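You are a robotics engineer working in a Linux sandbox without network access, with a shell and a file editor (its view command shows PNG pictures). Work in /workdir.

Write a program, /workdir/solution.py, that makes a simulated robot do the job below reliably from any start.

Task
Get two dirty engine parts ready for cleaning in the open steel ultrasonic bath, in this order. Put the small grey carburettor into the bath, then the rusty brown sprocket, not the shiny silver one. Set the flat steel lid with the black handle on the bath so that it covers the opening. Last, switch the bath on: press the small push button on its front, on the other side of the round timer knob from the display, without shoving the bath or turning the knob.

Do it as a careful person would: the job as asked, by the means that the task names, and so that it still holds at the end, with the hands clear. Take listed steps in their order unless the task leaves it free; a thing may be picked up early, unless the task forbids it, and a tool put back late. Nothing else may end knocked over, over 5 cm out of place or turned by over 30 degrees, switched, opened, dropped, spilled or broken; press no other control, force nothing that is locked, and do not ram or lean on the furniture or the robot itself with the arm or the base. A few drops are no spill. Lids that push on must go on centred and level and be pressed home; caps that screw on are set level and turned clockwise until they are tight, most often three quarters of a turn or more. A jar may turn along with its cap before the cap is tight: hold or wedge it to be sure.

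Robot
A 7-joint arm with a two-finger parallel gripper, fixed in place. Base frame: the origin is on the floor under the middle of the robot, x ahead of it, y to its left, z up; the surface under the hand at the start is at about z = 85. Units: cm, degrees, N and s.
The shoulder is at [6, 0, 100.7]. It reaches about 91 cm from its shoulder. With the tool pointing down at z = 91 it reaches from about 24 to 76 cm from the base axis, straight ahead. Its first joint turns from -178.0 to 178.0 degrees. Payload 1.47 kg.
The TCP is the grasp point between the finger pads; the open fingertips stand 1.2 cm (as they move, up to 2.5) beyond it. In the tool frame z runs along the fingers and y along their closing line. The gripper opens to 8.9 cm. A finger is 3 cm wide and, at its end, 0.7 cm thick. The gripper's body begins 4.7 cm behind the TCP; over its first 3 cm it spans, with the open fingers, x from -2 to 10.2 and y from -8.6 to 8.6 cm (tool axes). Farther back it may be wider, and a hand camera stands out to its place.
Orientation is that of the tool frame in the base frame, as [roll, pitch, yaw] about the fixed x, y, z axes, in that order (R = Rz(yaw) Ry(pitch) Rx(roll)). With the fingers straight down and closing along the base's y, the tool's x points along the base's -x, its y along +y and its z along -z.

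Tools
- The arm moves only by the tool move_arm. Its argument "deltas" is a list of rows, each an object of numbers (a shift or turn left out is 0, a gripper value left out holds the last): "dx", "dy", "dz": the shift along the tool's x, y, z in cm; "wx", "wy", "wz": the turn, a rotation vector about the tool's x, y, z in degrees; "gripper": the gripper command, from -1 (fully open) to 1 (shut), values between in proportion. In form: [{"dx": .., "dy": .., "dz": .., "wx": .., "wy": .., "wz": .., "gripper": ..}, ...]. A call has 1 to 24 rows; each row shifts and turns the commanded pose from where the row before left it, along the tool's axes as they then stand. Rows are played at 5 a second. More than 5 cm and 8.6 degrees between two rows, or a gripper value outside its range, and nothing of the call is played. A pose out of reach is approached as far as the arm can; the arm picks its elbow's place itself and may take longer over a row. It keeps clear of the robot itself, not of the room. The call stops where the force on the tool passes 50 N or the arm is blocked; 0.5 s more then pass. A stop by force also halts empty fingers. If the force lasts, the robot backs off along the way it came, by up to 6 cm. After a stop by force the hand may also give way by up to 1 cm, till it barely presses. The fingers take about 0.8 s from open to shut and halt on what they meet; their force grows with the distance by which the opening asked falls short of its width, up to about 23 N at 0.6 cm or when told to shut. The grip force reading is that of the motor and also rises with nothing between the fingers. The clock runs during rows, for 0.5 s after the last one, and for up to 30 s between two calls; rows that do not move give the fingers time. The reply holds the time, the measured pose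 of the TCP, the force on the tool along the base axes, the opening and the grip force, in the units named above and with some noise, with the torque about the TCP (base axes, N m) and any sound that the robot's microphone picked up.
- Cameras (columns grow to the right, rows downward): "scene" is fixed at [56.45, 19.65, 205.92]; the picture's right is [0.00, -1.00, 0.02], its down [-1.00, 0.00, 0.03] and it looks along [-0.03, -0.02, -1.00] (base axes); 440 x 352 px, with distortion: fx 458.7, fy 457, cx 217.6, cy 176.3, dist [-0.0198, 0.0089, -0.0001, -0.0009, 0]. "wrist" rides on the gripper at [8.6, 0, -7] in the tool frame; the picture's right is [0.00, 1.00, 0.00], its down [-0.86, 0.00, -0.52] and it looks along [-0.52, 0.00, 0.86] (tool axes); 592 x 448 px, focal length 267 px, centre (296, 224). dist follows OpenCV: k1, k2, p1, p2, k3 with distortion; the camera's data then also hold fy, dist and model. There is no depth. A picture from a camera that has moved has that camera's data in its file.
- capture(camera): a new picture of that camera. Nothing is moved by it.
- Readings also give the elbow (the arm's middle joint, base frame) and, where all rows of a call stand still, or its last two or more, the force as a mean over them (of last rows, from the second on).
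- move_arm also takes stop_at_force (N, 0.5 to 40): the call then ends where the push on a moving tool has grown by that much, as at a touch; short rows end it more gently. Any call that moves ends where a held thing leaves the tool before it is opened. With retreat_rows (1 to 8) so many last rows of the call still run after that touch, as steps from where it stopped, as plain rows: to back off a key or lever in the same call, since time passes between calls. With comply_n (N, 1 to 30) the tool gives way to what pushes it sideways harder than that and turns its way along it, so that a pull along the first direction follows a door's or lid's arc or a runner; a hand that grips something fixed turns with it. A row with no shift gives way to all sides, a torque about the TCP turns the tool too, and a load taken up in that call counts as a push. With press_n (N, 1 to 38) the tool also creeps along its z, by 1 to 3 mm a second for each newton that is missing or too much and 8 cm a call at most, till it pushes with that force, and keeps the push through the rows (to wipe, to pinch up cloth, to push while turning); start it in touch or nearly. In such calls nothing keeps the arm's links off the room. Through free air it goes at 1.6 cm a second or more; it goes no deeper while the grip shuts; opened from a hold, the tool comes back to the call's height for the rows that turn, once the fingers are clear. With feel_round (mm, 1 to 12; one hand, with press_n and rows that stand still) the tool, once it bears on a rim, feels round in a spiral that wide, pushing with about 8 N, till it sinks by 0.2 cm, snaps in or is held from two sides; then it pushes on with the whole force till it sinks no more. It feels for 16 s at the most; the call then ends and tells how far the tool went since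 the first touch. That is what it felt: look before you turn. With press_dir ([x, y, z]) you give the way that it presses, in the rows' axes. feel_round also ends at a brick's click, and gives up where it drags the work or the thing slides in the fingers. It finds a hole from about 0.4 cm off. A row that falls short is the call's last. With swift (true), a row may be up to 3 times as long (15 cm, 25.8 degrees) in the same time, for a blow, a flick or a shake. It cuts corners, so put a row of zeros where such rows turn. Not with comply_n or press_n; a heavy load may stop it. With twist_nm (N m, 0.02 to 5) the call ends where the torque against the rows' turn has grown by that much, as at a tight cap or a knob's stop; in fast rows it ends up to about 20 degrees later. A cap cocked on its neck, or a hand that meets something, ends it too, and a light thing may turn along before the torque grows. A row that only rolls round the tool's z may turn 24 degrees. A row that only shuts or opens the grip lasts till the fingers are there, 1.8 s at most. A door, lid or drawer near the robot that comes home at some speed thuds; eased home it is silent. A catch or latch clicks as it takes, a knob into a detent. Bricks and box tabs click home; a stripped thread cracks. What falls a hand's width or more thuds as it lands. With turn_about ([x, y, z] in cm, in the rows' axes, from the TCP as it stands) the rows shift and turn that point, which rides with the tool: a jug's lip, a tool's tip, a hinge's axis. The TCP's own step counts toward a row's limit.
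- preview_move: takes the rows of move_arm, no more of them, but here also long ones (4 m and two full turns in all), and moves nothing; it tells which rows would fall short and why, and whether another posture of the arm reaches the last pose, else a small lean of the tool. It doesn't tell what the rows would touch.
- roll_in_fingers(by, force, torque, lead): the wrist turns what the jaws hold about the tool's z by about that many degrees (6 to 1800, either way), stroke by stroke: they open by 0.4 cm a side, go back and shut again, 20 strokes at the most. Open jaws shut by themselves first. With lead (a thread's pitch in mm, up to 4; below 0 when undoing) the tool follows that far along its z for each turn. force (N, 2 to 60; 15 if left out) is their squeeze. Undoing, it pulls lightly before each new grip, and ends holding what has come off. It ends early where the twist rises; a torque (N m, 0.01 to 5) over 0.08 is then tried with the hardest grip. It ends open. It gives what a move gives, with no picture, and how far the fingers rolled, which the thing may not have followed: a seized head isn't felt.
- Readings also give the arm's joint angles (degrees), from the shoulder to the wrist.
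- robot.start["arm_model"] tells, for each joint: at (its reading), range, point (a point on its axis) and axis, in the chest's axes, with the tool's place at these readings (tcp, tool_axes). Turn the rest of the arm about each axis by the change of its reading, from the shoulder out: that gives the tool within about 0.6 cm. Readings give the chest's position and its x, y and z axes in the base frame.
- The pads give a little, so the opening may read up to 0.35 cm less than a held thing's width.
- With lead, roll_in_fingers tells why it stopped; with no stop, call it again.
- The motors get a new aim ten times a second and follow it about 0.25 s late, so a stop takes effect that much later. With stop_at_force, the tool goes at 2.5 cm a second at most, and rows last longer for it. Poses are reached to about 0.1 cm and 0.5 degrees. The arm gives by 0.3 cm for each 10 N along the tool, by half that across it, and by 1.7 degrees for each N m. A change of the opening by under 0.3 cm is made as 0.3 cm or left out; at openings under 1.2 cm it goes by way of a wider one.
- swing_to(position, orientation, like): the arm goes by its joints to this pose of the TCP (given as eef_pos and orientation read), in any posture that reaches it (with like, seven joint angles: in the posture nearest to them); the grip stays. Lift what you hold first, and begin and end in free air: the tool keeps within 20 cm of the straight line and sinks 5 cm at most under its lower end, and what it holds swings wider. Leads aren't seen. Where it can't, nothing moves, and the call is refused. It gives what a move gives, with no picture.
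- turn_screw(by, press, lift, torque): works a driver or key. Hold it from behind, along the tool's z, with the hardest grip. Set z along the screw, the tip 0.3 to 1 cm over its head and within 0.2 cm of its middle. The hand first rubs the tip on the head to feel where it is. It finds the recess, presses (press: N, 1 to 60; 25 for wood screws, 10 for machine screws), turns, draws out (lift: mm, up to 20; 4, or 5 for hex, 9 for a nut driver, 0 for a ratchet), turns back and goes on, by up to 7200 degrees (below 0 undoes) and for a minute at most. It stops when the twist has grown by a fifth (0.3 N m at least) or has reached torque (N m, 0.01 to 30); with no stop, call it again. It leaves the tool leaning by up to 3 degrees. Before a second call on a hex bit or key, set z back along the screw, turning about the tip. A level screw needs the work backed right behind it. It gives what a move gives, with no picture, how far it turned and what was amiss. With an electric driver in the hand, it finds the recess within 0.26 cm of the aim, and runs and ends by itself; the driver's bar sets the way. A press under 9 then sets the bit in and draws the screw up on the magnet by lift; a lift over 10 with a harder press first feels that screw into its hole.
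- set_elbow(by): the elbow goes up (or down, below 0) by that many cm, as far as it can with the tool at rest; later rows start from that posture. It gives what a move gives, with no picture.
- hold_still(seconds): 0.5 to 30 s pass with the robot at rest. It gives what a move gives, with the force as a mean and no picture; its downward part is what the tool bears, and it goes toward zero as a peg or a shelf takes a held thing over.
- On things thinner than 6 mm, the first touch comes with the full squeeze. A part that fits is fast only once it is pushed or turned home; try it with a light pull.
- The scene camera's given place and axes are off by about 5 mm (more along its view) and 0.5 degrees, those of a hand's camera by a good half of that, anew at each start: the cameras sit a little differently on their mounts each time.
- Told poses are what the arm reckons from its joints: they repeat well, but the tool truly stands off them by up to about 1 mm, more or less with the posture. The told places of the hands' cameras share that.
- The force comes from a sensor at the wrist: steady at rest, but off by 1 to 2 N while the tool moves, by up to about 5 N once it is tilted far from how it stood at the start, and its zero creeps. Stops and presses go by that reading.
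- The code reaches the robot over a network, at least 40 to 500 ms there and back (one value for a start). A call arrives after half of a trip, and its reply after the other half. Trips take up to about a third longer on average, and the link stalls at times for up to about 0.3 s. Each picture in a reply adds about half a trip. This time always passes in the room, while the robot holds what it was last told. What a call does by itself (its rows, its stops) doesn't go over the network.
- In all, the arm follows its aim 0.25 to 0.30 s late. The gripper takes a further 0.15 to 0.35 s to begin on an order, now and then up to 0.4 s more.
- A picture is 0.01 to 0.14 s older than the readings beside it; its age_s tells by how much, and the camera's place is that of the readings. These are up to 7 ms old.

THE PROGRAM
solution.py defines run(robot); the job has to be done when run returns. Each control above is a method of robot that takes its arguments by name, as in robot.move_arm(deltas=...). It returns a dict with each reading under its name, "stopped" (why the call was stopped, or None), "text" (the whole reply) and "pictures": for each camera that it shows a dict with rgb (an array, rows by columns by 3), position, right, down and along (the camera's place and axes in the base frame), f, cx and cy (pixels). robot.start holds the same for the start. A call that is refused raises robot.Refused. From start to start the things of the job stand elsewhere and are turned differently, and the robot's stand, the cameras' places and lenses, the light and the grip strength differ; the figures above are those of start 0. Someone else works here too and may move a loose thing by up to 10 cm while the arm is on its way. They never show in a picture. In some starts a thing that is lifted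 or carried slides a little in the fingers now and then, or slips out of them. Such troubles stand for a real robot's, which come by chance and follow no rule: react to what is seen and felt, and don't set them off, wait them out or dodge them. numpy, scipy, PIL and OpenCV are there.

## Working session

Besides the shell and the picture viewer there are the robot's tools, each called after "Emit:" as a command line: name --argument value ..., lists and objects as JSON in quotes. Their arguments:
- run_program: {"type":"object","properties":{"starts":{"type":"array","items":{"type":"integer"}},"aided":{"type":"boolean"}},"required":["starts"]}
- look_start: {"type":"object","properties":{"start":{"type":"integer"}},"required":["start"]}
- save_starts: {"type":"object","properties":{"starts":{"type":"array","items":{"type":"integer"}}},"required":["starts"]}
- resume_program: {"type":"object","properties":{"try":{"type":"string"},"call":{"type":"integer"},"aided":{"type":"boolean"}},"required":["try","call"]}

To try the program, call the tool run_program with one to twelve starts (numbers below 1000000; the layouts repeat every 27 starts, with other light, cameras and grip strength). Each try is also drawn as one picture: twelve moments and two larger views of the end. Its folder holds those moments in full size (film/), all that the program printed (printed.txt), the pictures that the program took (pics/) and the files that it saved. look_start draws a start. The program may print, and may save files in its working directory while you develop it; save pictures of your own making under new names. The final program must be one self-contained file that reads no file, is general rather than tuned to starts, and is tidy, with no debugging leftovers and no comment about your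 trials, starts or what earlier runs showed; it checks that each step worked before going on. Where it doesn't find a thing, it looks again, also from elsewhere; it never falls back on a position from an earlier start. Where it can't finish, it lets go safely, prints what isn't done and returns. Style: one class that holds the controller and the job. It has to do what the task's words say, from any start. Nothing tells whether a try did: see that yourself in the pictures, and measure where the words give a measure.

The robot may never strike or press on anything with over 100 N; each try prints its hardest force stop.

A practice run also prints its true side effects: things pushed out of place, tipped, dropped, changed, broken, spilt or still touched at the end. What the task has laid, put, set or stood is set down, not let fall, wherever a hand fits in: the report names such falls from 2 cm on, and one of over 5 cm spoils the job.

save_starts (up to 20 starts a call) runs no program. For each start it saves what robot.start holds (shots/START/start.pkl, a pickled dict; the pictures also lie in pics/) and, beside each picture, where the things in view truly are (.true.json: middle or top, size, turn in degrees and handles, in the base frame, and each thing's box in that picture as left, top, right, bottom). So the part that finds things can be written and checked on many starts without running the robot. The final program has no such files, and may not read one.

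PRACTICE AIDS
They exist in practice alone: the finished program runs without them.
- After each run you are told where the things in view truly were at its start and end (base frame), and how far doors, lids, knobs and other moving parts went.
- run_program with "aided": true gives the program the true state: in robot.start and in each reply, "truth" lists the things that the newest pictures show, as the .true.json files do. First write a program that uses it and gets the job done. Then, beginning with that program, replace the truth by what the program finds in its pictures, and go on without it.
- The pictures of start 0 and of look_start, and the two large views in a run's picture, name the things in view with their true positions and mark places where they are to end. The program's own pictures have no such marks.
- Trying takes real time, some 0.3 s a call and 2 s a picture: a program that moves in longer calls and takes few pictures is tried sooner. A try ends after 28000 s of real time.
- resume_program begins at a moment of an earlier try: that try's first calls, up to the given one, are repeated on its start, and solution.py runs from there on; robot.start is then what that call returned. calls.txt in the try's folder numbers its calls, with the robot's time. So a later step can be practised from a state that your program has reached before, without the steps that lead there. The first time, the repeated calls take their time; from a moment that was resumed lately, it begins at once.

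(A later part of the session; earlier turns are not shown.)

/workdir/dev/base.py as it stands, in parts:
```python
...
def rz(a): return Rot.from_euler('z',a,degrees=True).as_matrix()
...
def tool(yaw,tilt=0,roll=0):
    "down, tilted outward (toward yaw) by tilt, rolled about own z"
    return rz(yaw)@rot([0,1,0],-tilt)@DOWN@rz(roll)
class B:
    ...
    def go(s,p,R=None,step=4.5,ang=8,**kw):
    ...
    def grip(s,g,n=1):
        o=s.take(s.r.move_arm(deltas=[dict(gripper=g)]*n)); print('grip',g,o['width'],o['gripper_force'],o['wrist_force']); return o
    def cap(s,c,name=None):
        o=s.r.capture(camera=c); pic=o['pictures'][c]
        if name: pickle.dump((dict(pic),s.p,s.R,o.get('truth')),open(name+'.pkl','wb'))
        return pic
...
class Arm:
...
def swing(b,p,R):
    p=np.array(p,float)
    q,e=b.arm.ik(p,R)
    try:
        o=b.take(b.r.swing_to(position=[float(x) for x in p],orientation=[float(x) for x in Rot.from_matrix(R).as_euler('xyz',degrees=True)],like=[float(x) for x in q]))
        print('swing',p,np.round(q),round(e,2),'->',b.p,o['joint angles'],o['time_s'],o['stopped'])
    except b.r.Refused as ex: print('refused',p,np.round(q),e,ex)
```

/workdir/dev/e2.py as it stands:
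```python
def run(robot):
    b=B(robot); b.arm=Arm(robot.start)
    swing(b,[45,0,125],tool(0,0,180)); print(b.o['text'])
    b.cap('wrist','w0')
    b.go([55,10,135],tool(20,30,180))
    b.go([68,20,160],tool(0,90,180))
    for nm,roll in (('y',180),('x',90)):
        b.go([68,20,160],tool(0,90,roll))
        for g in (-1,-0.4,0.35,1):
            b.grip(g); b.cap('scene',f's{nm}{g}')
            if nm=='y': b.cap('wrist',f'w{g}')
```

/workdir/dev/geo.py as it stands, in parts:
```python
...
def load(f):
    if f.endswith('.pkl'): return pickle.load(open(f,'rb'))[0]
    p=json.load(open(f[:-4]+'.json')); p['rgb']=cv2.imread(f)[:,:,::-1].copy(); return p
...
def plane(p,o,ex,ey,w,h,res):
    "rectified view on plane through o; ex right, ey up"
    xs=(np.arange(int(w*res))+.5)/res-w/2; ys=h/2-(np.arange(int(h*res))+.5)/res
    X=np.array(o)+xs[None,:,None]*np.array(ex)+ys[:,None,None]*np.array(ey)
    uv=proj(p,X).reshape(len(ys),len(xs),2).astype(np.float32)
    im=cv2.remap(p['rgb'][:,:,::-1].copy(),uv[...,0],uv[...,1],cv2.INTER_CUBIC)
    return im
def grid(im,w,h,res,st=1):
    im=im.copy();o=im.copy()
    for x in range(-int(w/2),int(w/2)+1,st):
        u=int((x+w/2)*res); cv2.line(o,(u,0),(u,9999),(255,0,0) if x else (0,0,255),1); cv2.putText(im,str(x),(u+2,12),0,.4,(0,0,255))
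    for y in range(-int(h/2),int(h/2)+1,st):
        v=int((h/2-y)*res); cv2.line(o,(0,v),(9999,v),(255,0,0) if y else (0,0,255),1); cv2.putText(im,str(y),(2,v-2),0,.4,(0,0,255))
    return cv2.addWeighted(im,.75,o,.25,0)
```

Emit:
run_program --starts '[0]'

```text
start 0: the program ran to its end; ended at 22 s after 26 calls; force stops 0; side effects: none; picture: runs/005_start0/film.png
truly, at the start (base frame, cm): carburettor middle [51.6, 28.8, 89.3], turned -98.0 degrees; ultrasonic bath middle [73.3, 17.4, 94.0], turned -93.0 degrees; worn drive sprocket middle [38.9, -12.3, 85.3], turned 167.0 degrees; bath lid middle [49.6, 45.9, 86.6], turned -172.0 degrees; ultrasonic bath power button middle [63.8, 8.5, 87.6], slid to -0.0 (shut 0.0, open 0.2)
truly, at the end (base frame, cm): carburettor middle [51.6, 28.8, 89.3], turned -98.0 degrees; ultrasonic bath middle [73.3, 17.4, 94.0], turned -93.0 degrees; worn drive sprocket middle [38.9, -12.3, 85.3], turned 167.0 degrees; bath lid middle [49.6, 45.9, 86.6], turned -172.0 degrees
truly, parts that move: ultrasonic bath power button slides from 0 (shut) to 2 (open) mm: -0 at the start, -0 to -0 on the way, -0 at the end; ultrasonic bath timer knob turns from 0 (shut) to 270 (open) degrees: 0 at the start, 0 to 0 on the way, 0 at the end
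swing [ 45.   0. 125.] [  0.  -6.   0.  76.  -0. 111.   0.] 0.0 -> [4.5000e+01 5.0000e-02 1.2496e+02] [-3.1, -6.0, 2.8, 75.5, 0.3, 110.8, -0.4] 3.4 None
time_s: 3.4
eef_pos: [45.0, 0.05, 124.96]
orientation: [-180.0, 0.2, 0.2]
wrist_force: [0.0, -0.4, 0.1]
wrist_torque: [0.04, -0.01, -0.01]
width: 8.89
gripper_force: 0.1
joint angles: [-3.1, -6.0, 2.8, 75.5, 0.3, 110.8, -0.4]
elbow: [8.2, 0.09, 130.41]
chest position: [-0.0, -0.01, 100.7]
chest axes: [[1.0, 0.0, 0.0], [0.0, 1.0, 0.0], [0.0, 0.0, 1.0]]
go [ 55  10 135] -> [ 55.06   9.98 135.06] err 0.26 F [-0.2, -0.1, -0.4] w 8.89 q [1.7, -1.8, 6.9, 64.5, 5.7, 87.7, -10.0] None [] 1.0
go [ 68  20 160] -> [ 66.45  18.89 157.42] err 6.48 F [0.2, -0.5, -0.7] w 8.89 q [21.0, 28.1, 9.2, 19.5, -35.1, 52.9, 20.5] None [] 1.9
go [ 68  20 160] -> [ 66.51  18.95 157.46] err 5.95 F [0.1, -0.4, -0.7] w 8.89 q [21.1, 27.1, 8.6, 21.4, -35.7, 51.9, 21.6] None [] 0.6
grip -1 8.89 0.0 [0.2, -0.5, -0.6]
grip -0.4 6.19 0.0 [0.1, -0.4, -0.6]
grip 0.35 2.89 0.0 [0.0, -0.3, -0.6]
grip 1 0.0 19.0 [-0.1, -0.4, -0.8]
go [ 68  20 160] -> [ 66.59  18.97 157.5 ] err 81.67 F [0.5, -0.6, -0.9] w 0.0 q [21.2, 27.2, 8.3, 21.6, -36.1, 51.4, 14.5] None [] 1.3
grip -1 8.89 0.1 [0.5, -0.6, -0.9]
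grip -0.4 6.27 0.0 [0.5, -0.8, -0.9]
grip 0.35 2.89 0.0 [0.6, -0.6, -0.7]
grip 1 0.0 18.0 [0.5, -0.8, -0.7]
```

```bash
cd /workdir; sed -i 's/\[68,20,160\]/[66,19,151]/g' dev/e2.py; cat dev/base.py dev/e2.py > solution.py
```

```text
(no output)
```

Emit:
run_program --starts '[0]' --aided true

```text
start 0: the program ran to its end; ended at 24 s after 26 calls; force stops 0; side effects: none; picture: runs/006_start0/film.png
truly, at the start (base frame, cm): carburettor middle [51.6, 28.8, 89.3], turned -98.0 degrees; ultrasonic bath middle [73.3, 17.4, 94.0], turned -93.0 degrees; worn drive sprocket middle [38.9, -12.3, 85.3], turned 167.0 degrees; bath lid middle [49.6, 45.9, 86.6], turned -172.0 degrees; ultrasonic bath power button middle [63.8, 8.5, 87.6], slid to -0.0 (shut 0.0, open 0.2)
truly, at the end (base frame, cm): carburettor middle [51.6, 28.8, 89.3], turned -98.0 degrees; ultrasonic bath middle [73.3, 17.4, 94.0], turned -93.0 degrees; worn drive sprocket middle [38.9, -12.3, 85.3], turned 167.0 degrees; bath lid middle [49.6, 45.9, 86.6], turned -172.0 degrees
truly, parts that move: ultrasonic bath power button slides from 0 (shut) to 2 (open) mm: -0 at the start, -0 to -0 on the way, -0 at the end; ultrasonic bath timer knob turns from 0 (shut) to 270 (open) degrees: 0 at the start, 0 to 0 on the way, 0 at the end
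swing [ 45.   0. 125.] [  0.  -6.   0.  76.  -0. 111.   0.] 0.0 -> [4.4980e+01 5.0000e-02 1.2502e+02] [-2.4, -6.2, 2.2, 75.5, 0.2, 110.7, -0.4] 3.4 None
time_s: 3.4
eef_pos: [44.98, 0.05, 125.02]
orientation: [-180.0, 0.1, 0.2]
wrist_force: [0.0, -0.3, -0.2]
wrist_torque: [0.04, 0.0, 0.0]
width: 8.89
gripper_force: 0.1
joint angles: [-2.4, -6.2, 2.2, 75.5, 0.2, 110.7, -0.4]
elbow: [8.1, 0.09, 130.41]
chest position: [0.01, -0.01, 100.7]
chest axes: [[1.0, 0.0, -0.0001], [0.0, 1.0, 0.0], [0.0001, 0.0, 1.0]]
go [ 55  10 135] -> [ 55.06   9.96 134.95] err 0.28 F [0.0, -0.4, -0.4] w 8.89 q [2.3, -2.1, 6.1, 65.3, 5.9, 87.2, -10.0] None [] 1.3
go [ 66  19 151] -> [ 65.96  19.02 151.05] err 0.32 F [0.3, -0.6, -0.8] w 8.89 q [1.7, 3.0, 19.8, 71.5, -56.2, 26.1, 51.9] None [] 1.9
go [ 66  19 151] -> [ 65.96  19.01 151.06] err 0.14 F [0.0, -0.2, -0.7] w 8.89 q [1.7, 3.0, 19.8, 71.5, -56.2, 26.0, 52.4] None [] 0.6
grip -1 8.89 0.0 [0.2, -0.2, -0.7]
grip -0.4 6.19 0.0 [-0.1, -0.3, -0.8]
grip 0.35 2.89 0.0 [0.1, -0.3, -0.7]
grip 1 0.0 18.2 [0.0, -0.6, -0.6]
go [ 66  19 151] -> [ 65.96  19.   151.05] err 0.24 F [-0.3, -0.4, -1.1] w 0.0 q [0.6, 3.0, 20.8, 71.7, -56.2, 25.7, -37.7] None [] 2.2
grip -1 8.89 0.0 [0.3, -1.1, -0.8]
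grip -0.4 6.27 0.1 [0.2, -0.8, -0.9]
grip 0.35 2.89 0.0 [0.4, -0.9, -0.8]
grip 1 0.0 18.8 [0.4, -0.9, -0.8]
```

```bash
cd /workdir/dev; cat > m2.py <<'E'
from geo import *
import glob
D=sorted(glob.glob('../runs/*_start0'))[-1]+'/'
ims=[]
for n in ('sy-1','sy-0.4','sy1','sx-1','sx-0.4','sx1'):
    p,pos,R,_=pickle.load(open(D+n+'.pkl','rb'))
    ex=R[:,1] if n[1]=='y' else R[:,0]
    ims.append(grid(plane(p,pos-8*R[:,2],ex,-R[:,2],26,26,21),26,26,21,2))
cv2.imwrite('m.png',np.vstack([np.hstack(ims[:3]),np.hstack(ims[3:])]))
E
python3 m2.py
```

```text
(no output)
```

View /workdir/dev/m.png

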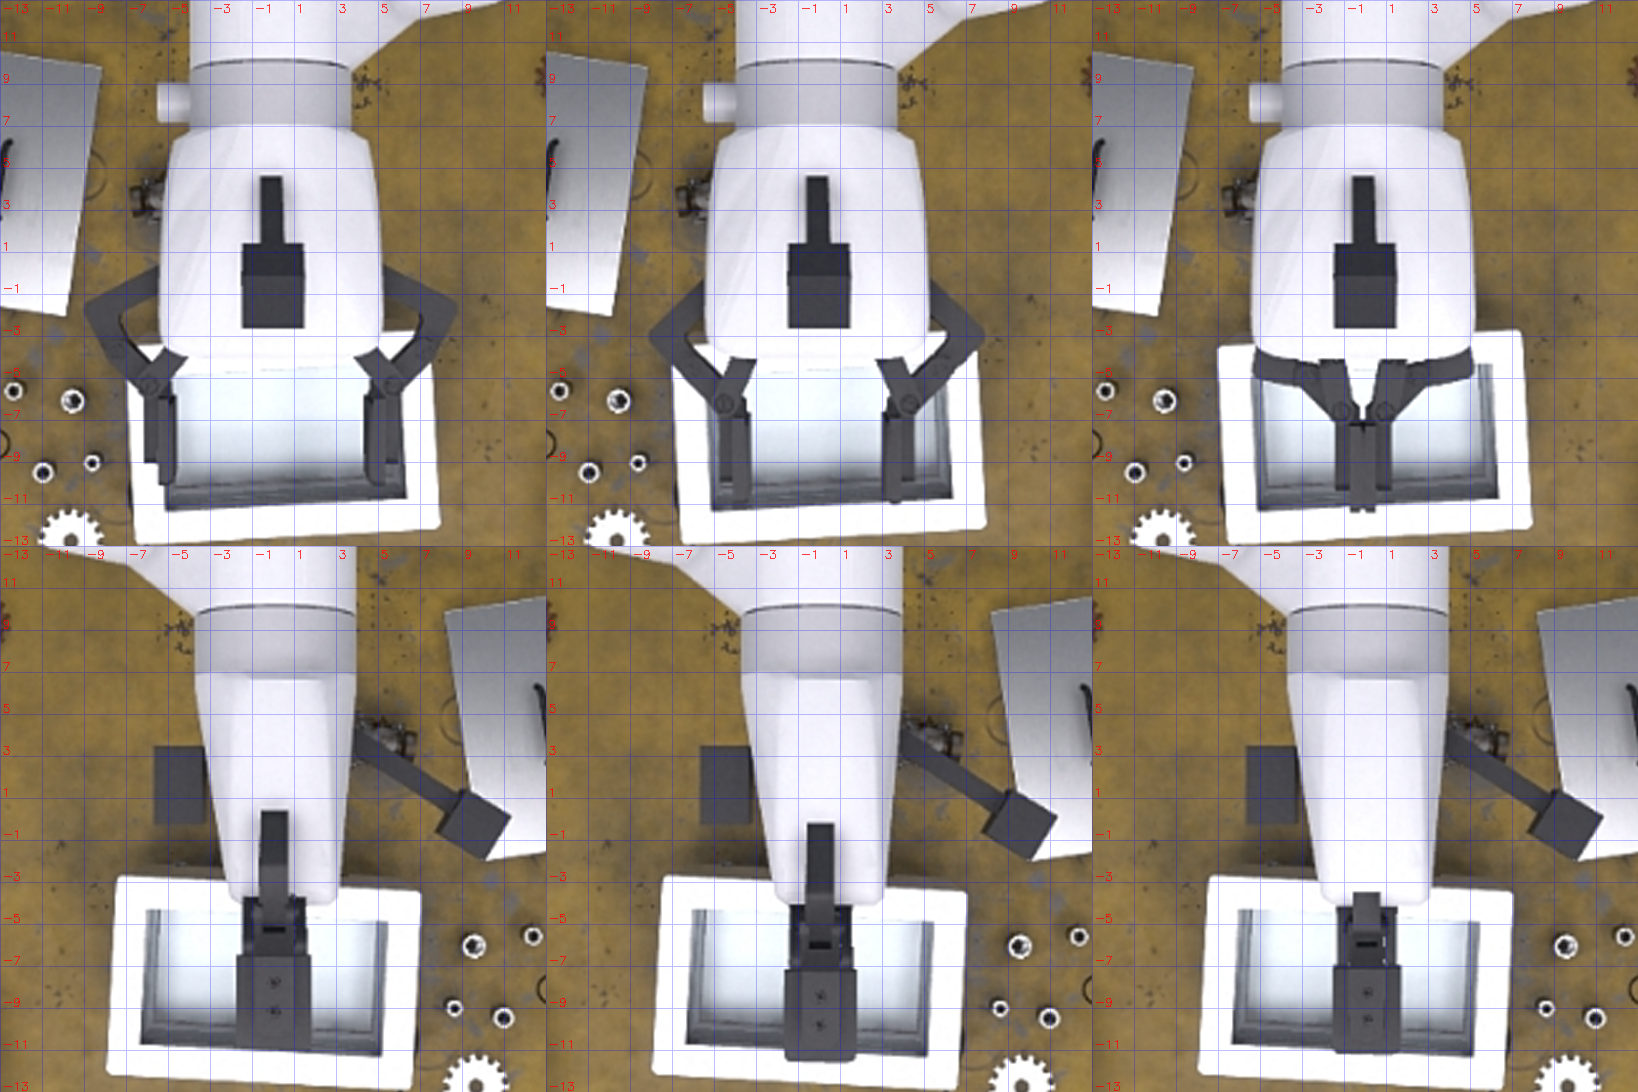

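```bash
cd /workdir/dev; cat > m3.py <<'E'
from geo import *
D='../runs/004_start0/'
a=np.radians(-98); ex=np.array([np.cos(a),np.sin(a),0]); ey=np.array([-np.sin(a),np.cos(a),0]); c=np.array([51.6,28.8,85])
ez=np.array([0,0,1.])
ims=[]
for n,o,u,v in (('c0',c+8*ez,ex,ey),('c1',c+8*ez,ex,ey),('c0',c+4*ez,ex,ey),('c3',c+5*ez,ex,ez),('c2',c+5*ez,ey,ez),('c1',c+4*ez,ex,ey)):
    p=load(D+n+'.pkl'); im=plane(p,o,u,v,12,12,42); im=np.clip(255*(im/255.)**0.7,0,255).astype(np.uint8)
    ims.append(grid(im,12,12,42))
cv2.imwrite('m.png',np.vstack([np.hstack(ims[:3]),np.hstack(ims[3:])]))
E
python3 m3.py
```

```text
(no output)
```

View /workdir/dev/m.png

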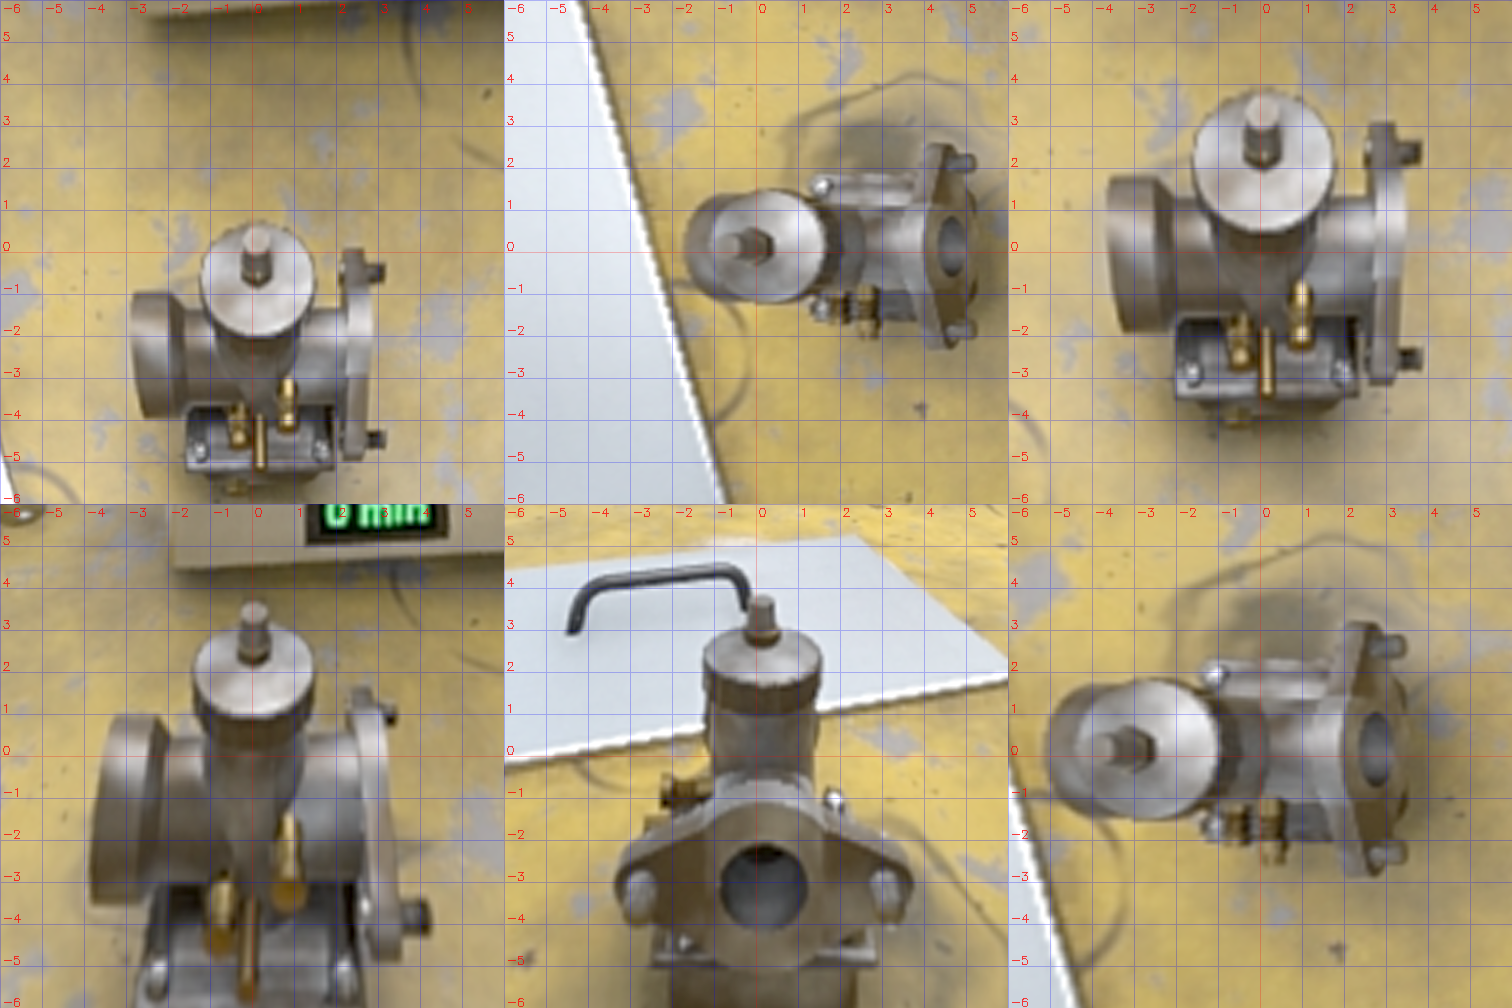

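```bash
cd /workdir; cat > dev/e3.py <<'E'
def run(robot):
    b=B(robot); b.arm=Arm(robot.start)
    swing(b,[45,0,125],tool(0,0,180))
    c=np.array([73.3,17.4,0]); Rb=rz(-3)
    def P(v,u,z): return c+Rb@np.array([v,u,z])
    def rel(): print('    rel',np.round(Rb.T@(b.p-c),2), 'tip',np.round(Rb.T@(b.p+2.45*b.R[:,2]-c),2),b.o['wrist_force'])
    R=tool(-3,10,180)
    b.grip(1)
    b.go(P(-6,0,112),tool(-3,20,180))
    b.go(P(-7.5,0,107),tool(-3,10,180))
    b.go(P(-7.5,0,104.5),R,step=0.15,stop_at_force=3); rel()
    b.go(P(-7.5,0,107),R)
    b.go(P(-2,0,107),R)
    b.go(P(0,0,99),R); b.cap('wrist','in0')
    b.go(P(0,0,94),R,step=0.2,stop_at_force=3); rel()
    z=b.p[2]+0.6
    b.go(P(0,0,z),R)
    b.go(P(2,0,z),R)
    b.go(P(5.5,0,z),R,step=0.2,stop_at_force=3); rel()
    b.go(P(1,0,z),R)
    b.go(P(1,0,102.5),R)
    b.go(P(2.5,0,102.5),R)
    b.go(P(5.5,0,102.5),R,step=0.2,stop_at_force=3); rel()
    b.go(P(0,0,102.5),R)
    b.go(P(0,-7,102.5),R)
    b.go(P(0,-11,102.5),R,step=0.2,stop_at_force=3); rel()
    b.go(P(0,0,102.5),R)
    # the box over the rim
    R=tool(-3,30,180)
    b.go(P(1.5,0,103),R)
    b.go(P(1.5,0,100),R)
    b.go(P(1.5,0,95.5),R,step=0.2,stop_at_force=3); rel(); b.cap('scene','box')
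    b.go(P(1.5,0,103),R)
    b.go(P(-2,0,110),R)
E
cat dev/base.py dev/e3.py > solution.py
```

```text
(no output)
```

Emit:
run_program --starts '[0]' --aided true

```text
start 0: the program ran to its end; ended at 42 s after 27 calls; force stops 0; side effects: none; picture: runs/007_start0/film.png
truly, at the start (base frame, cm): carburettor middle [51.6, 28.8, 89.3], turned -98.0 degrees; ultrasonic bath middle [73.3, 17.4, 94.0], turned -93.0 degrees; worn drive sprocket middle [38.9, -12.3, 85.3], turned 167.0 degrees; bath lid middle [49.6, 45.9, 86.6], turned -172.0 degrees; ultrasonic bath power button middle [63.8, 8.5, 87.6], slid to -0.0 (shut 0.0, open 0.2)
truly, at the end (base frame, cm): carburettor middle [51.6, 28.8, 89.3], turned -98.0 degrees; ultrasonic bath middle [73.3, 17.4, 94.0], turned -93.0 degrees; worn drive sprocket middle [38.9, -12.3, 85.3], turned 167.0 degrees; bath lid middle [49.6, 45.9, 86.6], turned -172.0 degrees; ultrasonic bath plug middle [93.8, 27.0, 99.0], turned -90.0 degrees; ultrasonic bath cord middle [86.4, 30.1, 89.7]; 10 mm socket middle [78.5, 36.5, 86.3], turned 80.0 degrees; 17 mm socket middle [72.2, 38.5, 86.3], turned -161.0 degrees; 14 mm socket middle [79.5, 41.5, 86.3], turned 148.0 degrees; 12 mm socket middle [71.2, 44.5, 86.3], turned 114.0 degrees; new drive sprocket middle [87.0, 39.0, 85.3], turned -90.0 degrees; hardened old O-ring middle [77.0, 47.0, 85.2], turned -90.0 degrees; hardened old O-ring middle [74.0, 50.0, 85.2], turned -90.0 degrees; sponge middle [73.9, -19.0, 86.6]
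truly, parts that move: ultrasonic bath power button slides from 0 (shut) to 2 (open) mm: -0 at the start, -0 to -0 on the way, -0 at the end; ultrasonic bath timer knob turns from 0 (shut) to 270 (open) degrees: 0 at the start, 0 to 0 on the way, 0 at the end
el [4.01e+00 4.00e-02 9.66e+01] tip [4.450e+00 3.000e-02 9.419e+01] [-2.3, -0.6, 0.1]
go [74.3  17.35 96.49] -> [74.22 17.38 96.26] err 0.2 F [0.3, 0.2, -0.5] w 0.0 q [9.8, 43.2, 9.8, 58.5, -10.6, 69.6, 22.4] None [] 3.0
go [ 74.3   17.35 102.5 ] -> [ 74.29  17.34 102.65] err 0.14 F [-0.4, 0.1, 0.0] w 0.0 q [11.4, 46.8, 9.4, 41.9, -10.3, 82.4, 20.8] None [] 2.6
go [ 75.8   17.27 102.5 ] -> [ 75.66  17.24 102.43] err 0.56 F [0.6, 0.2, -0.6] w 0.0 q [16.8, 56.8, -7.7, 24.3, 3.4, 89.0, 16.2] None [] 3.1
go [ 78.79  17.11 102.5 ] -> [ 75.64  17.2  102.5 ] err 0.56 F [0.1, 0.1, -0.2] w 0.0 q [16.8, 56.7, -7.7, 24.4, 3.4, 89.0, 16.2] None [] 1.8
    rel [ 2.350e+00 -8.000e-02  1.025e+02] tip [ 2.7900e+00 -8.0000e-02  1.0009e+02] [0.1, 0.1, -0.2]
go [ 73.3  17.4 102.5] -> [ 73.33  17.45 102.46] err 0.35 F [-0.2, -0.1, -0.3] w 0.0 q [19.6, 42.1, -8.2, 50.2, 3.0, 78.4, 16.4] None [] 1.5
go [ 72.93  10.41 102.5 ] -> [ 72.85  10.41 102.52] err 0.21 F [-0.2, 0.3, -0.3] w 0.0 q [14.8, 35.1, -8.8, 61.7, 3.5, 73.6, 10.4] None [] 1.9
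go [ 72.72   6.42 102.5 ] -> [ 72.77   8.24 102.54] err 0.21 F [0.0, 0.9, -0.2] w 0.0 q [13.3, 33.9, -9.1, 63.6, 3.7, 72.9, 8.5] stopped in row 14: the force on the tool changed by as much as was asked; the commanded pose now lies on the row's line, as far along as the tool got [] 4.3
    rel [-5.0000e-02 -9.1800e+00  1.0254e+02] tip [  0.38  -9.17 100.13] [0.0, 0.9, -0.2]
go [ 73.3  17.4 102.5] -> [ 73.33  17.39 102.51] err 0.44 F [0.1, 0.5, 0.2] w 0.0 q [19.6, 42.0, -7.9, 50.2, 2.0, 78.5, 17.0] None [] 2.4
go [ 74.8   17.32 103.  ] -> [ 74.75  17.35 102.91] err 0.45 F [0.2, 0.4, -0.2] w 0.0 q [25.4, 26.5, -11.7, 83.1, -5.9, 42.5, 22.3] None [] 2.4
go [ 74.8   17.32 100.  ] -> [ 74.8   17.27 100.03] err 0.3 F [0.3, 0.1, -0.3] w 0.0 q [25.9, 27.7, -12.2, 86.1, -6.9, 38.6, 23.9] None [] 1.5
go [74.8  17.32 95.5 ] -> [74.79 17.28 98.61] err 0.32 F [0.0, 0.2, 0.5] w 0.0 q [25.8, 28.3, -12.1, 87.4, -7.0, 36.8, 24.2] stopped in row 10: the force on the tool changed by as much as was asked; the commanded pose now lies on the row's line, as far along as the tool got [] 6.3
    rel [ 1.490e+00 -4.000e-02  9.861e+01] tip [ 2.720e+00 -5.000e-02  9.649e+01] [0.0, 0.2, 0.5]
go [ 74.8   17.32 103.  ] -> [ 74.83  17.32 103.08] err 0.42 F [0.3, 0.2, -0.6] w 0.0 q [25.5, 26.4, -11.7, 83.1, -6.4, 42.3, 23.1] None [] 2.0
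go [ 71.3  17.5 110. ] -> [ 71.23  17.51 109.92] err 0.4 F [0.2, -0.1, -0.4] w 0.0 q [27.1, 18.5, -11.5, 83.0, -7.6, 50.9, 23.1] None [] 1.9
```

```bash
cd /workdir; grep -B1 "rel" $(ls -d runs/* | tail -1)/printed.txt | cut -c1-260
```

```text
go [ 65.81  17.79 104.5 ] -> [ 65.83  17.73 105.6 ] err 0.16 F [-0.2, -0.1, 0.5] w 0.0 q [8.6, 22.3, 12.1, 76.3, -8.8, 72.6, 24.5] stopped in row 14: the force on the tool changed by as much as was asked; the commanded pose now lies on the row's line, as far a
    rel [-7.480e+00 -6.000e-02  1.056e+02] tip [-7.0500e+00 -6.0000e-02  1.0319e+02] [-0.2, -0.1, 0.5]
--
go [73.3 17.4 94. ] -> [73.31 17.54 95.89] err 0.21 F [0.0, -0.2, 0.7] w 0.0 q [9.4, 40.4, 10.2, 63.9, -10.6, 66.9, 23.1] stopped in row 19: the force on the tool changed by as much as was asked; the commanded pose now lies on the row's line, as far along as t
    rel [ 0.    0.14 95.89] tip [ 0.43  0.15 93.48] [0.0, -0.2, 0.7]
--
go [78.79 17.11 96.49] -> [77.31 17.23 96.6 ] err 0.28 F [-2.3, -0.6, 0.1] w 0.0 q [11.8, 56.7, 8.8, 34.4, -11.1, 79.6, 20.1] stopped in row 13: the force on the tool changed by as much as was asked; the commanded pose now lies on the row's line, as far along 
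    rel [4.01e+00 4.00e-02 9.66e+01] tip [4.450e+00 3.000e-02 9.419e+01] [-2.3, -0.6, 0.1]
--
go [ 78.79  17.11 102.5 ] -> [ 75.64  17.2  102.5 ] err 0.56 F [0.1, 0.1, -0.2] w 0.0 q [16.8, 56.7, -7.7, 24.4, 3.4, 89.0, 16.2] None [] 1.8
    rel [ 2.350e+00 -8.000e-02  1.025e+02] tip [ 2.7900e+00 -8.0000e-02  1.0009e+02] [0.1, 0.1, -0.2]
--
go [ 72.72   6.42 102.5 ] -> [ 72.77   8.24 102.54] err 0.21 F [0.0, 0.9, -0.2] w 0.0 q [13.3, 33.9, -9.1, 63.6, 3.7, 72.9, 8.5] stopped in row 14: the force on the tool changed by as much as was asked; the commanded pose now lies on the row's line, as far alo
    rel [-5.0000e-02 -9.1800e+00  1.0254e+02] tip [  0.38  -9.17 100.13] [0.0, 0.9, -0.2]
--
go [74.8  17.32 95.5 ] -> [74.79 17.28 98.61] err 0.32 F [0.0, 0.2, 0.5] w 0.0 q [25.8, 28.3, -12.1, 87.4, -7.0, 36.8, 24.2] stopped in row 10: the force on the tool changed by as much as was asked; the commanded pose now lies on the row's line, as far along a
    rel [ 1.490e+00 -4.000e-02  9.861e+01] tip [ 2.720e+00 -5.000e-02  9.649e+01] [0.0, 0.2, 0.5]
```

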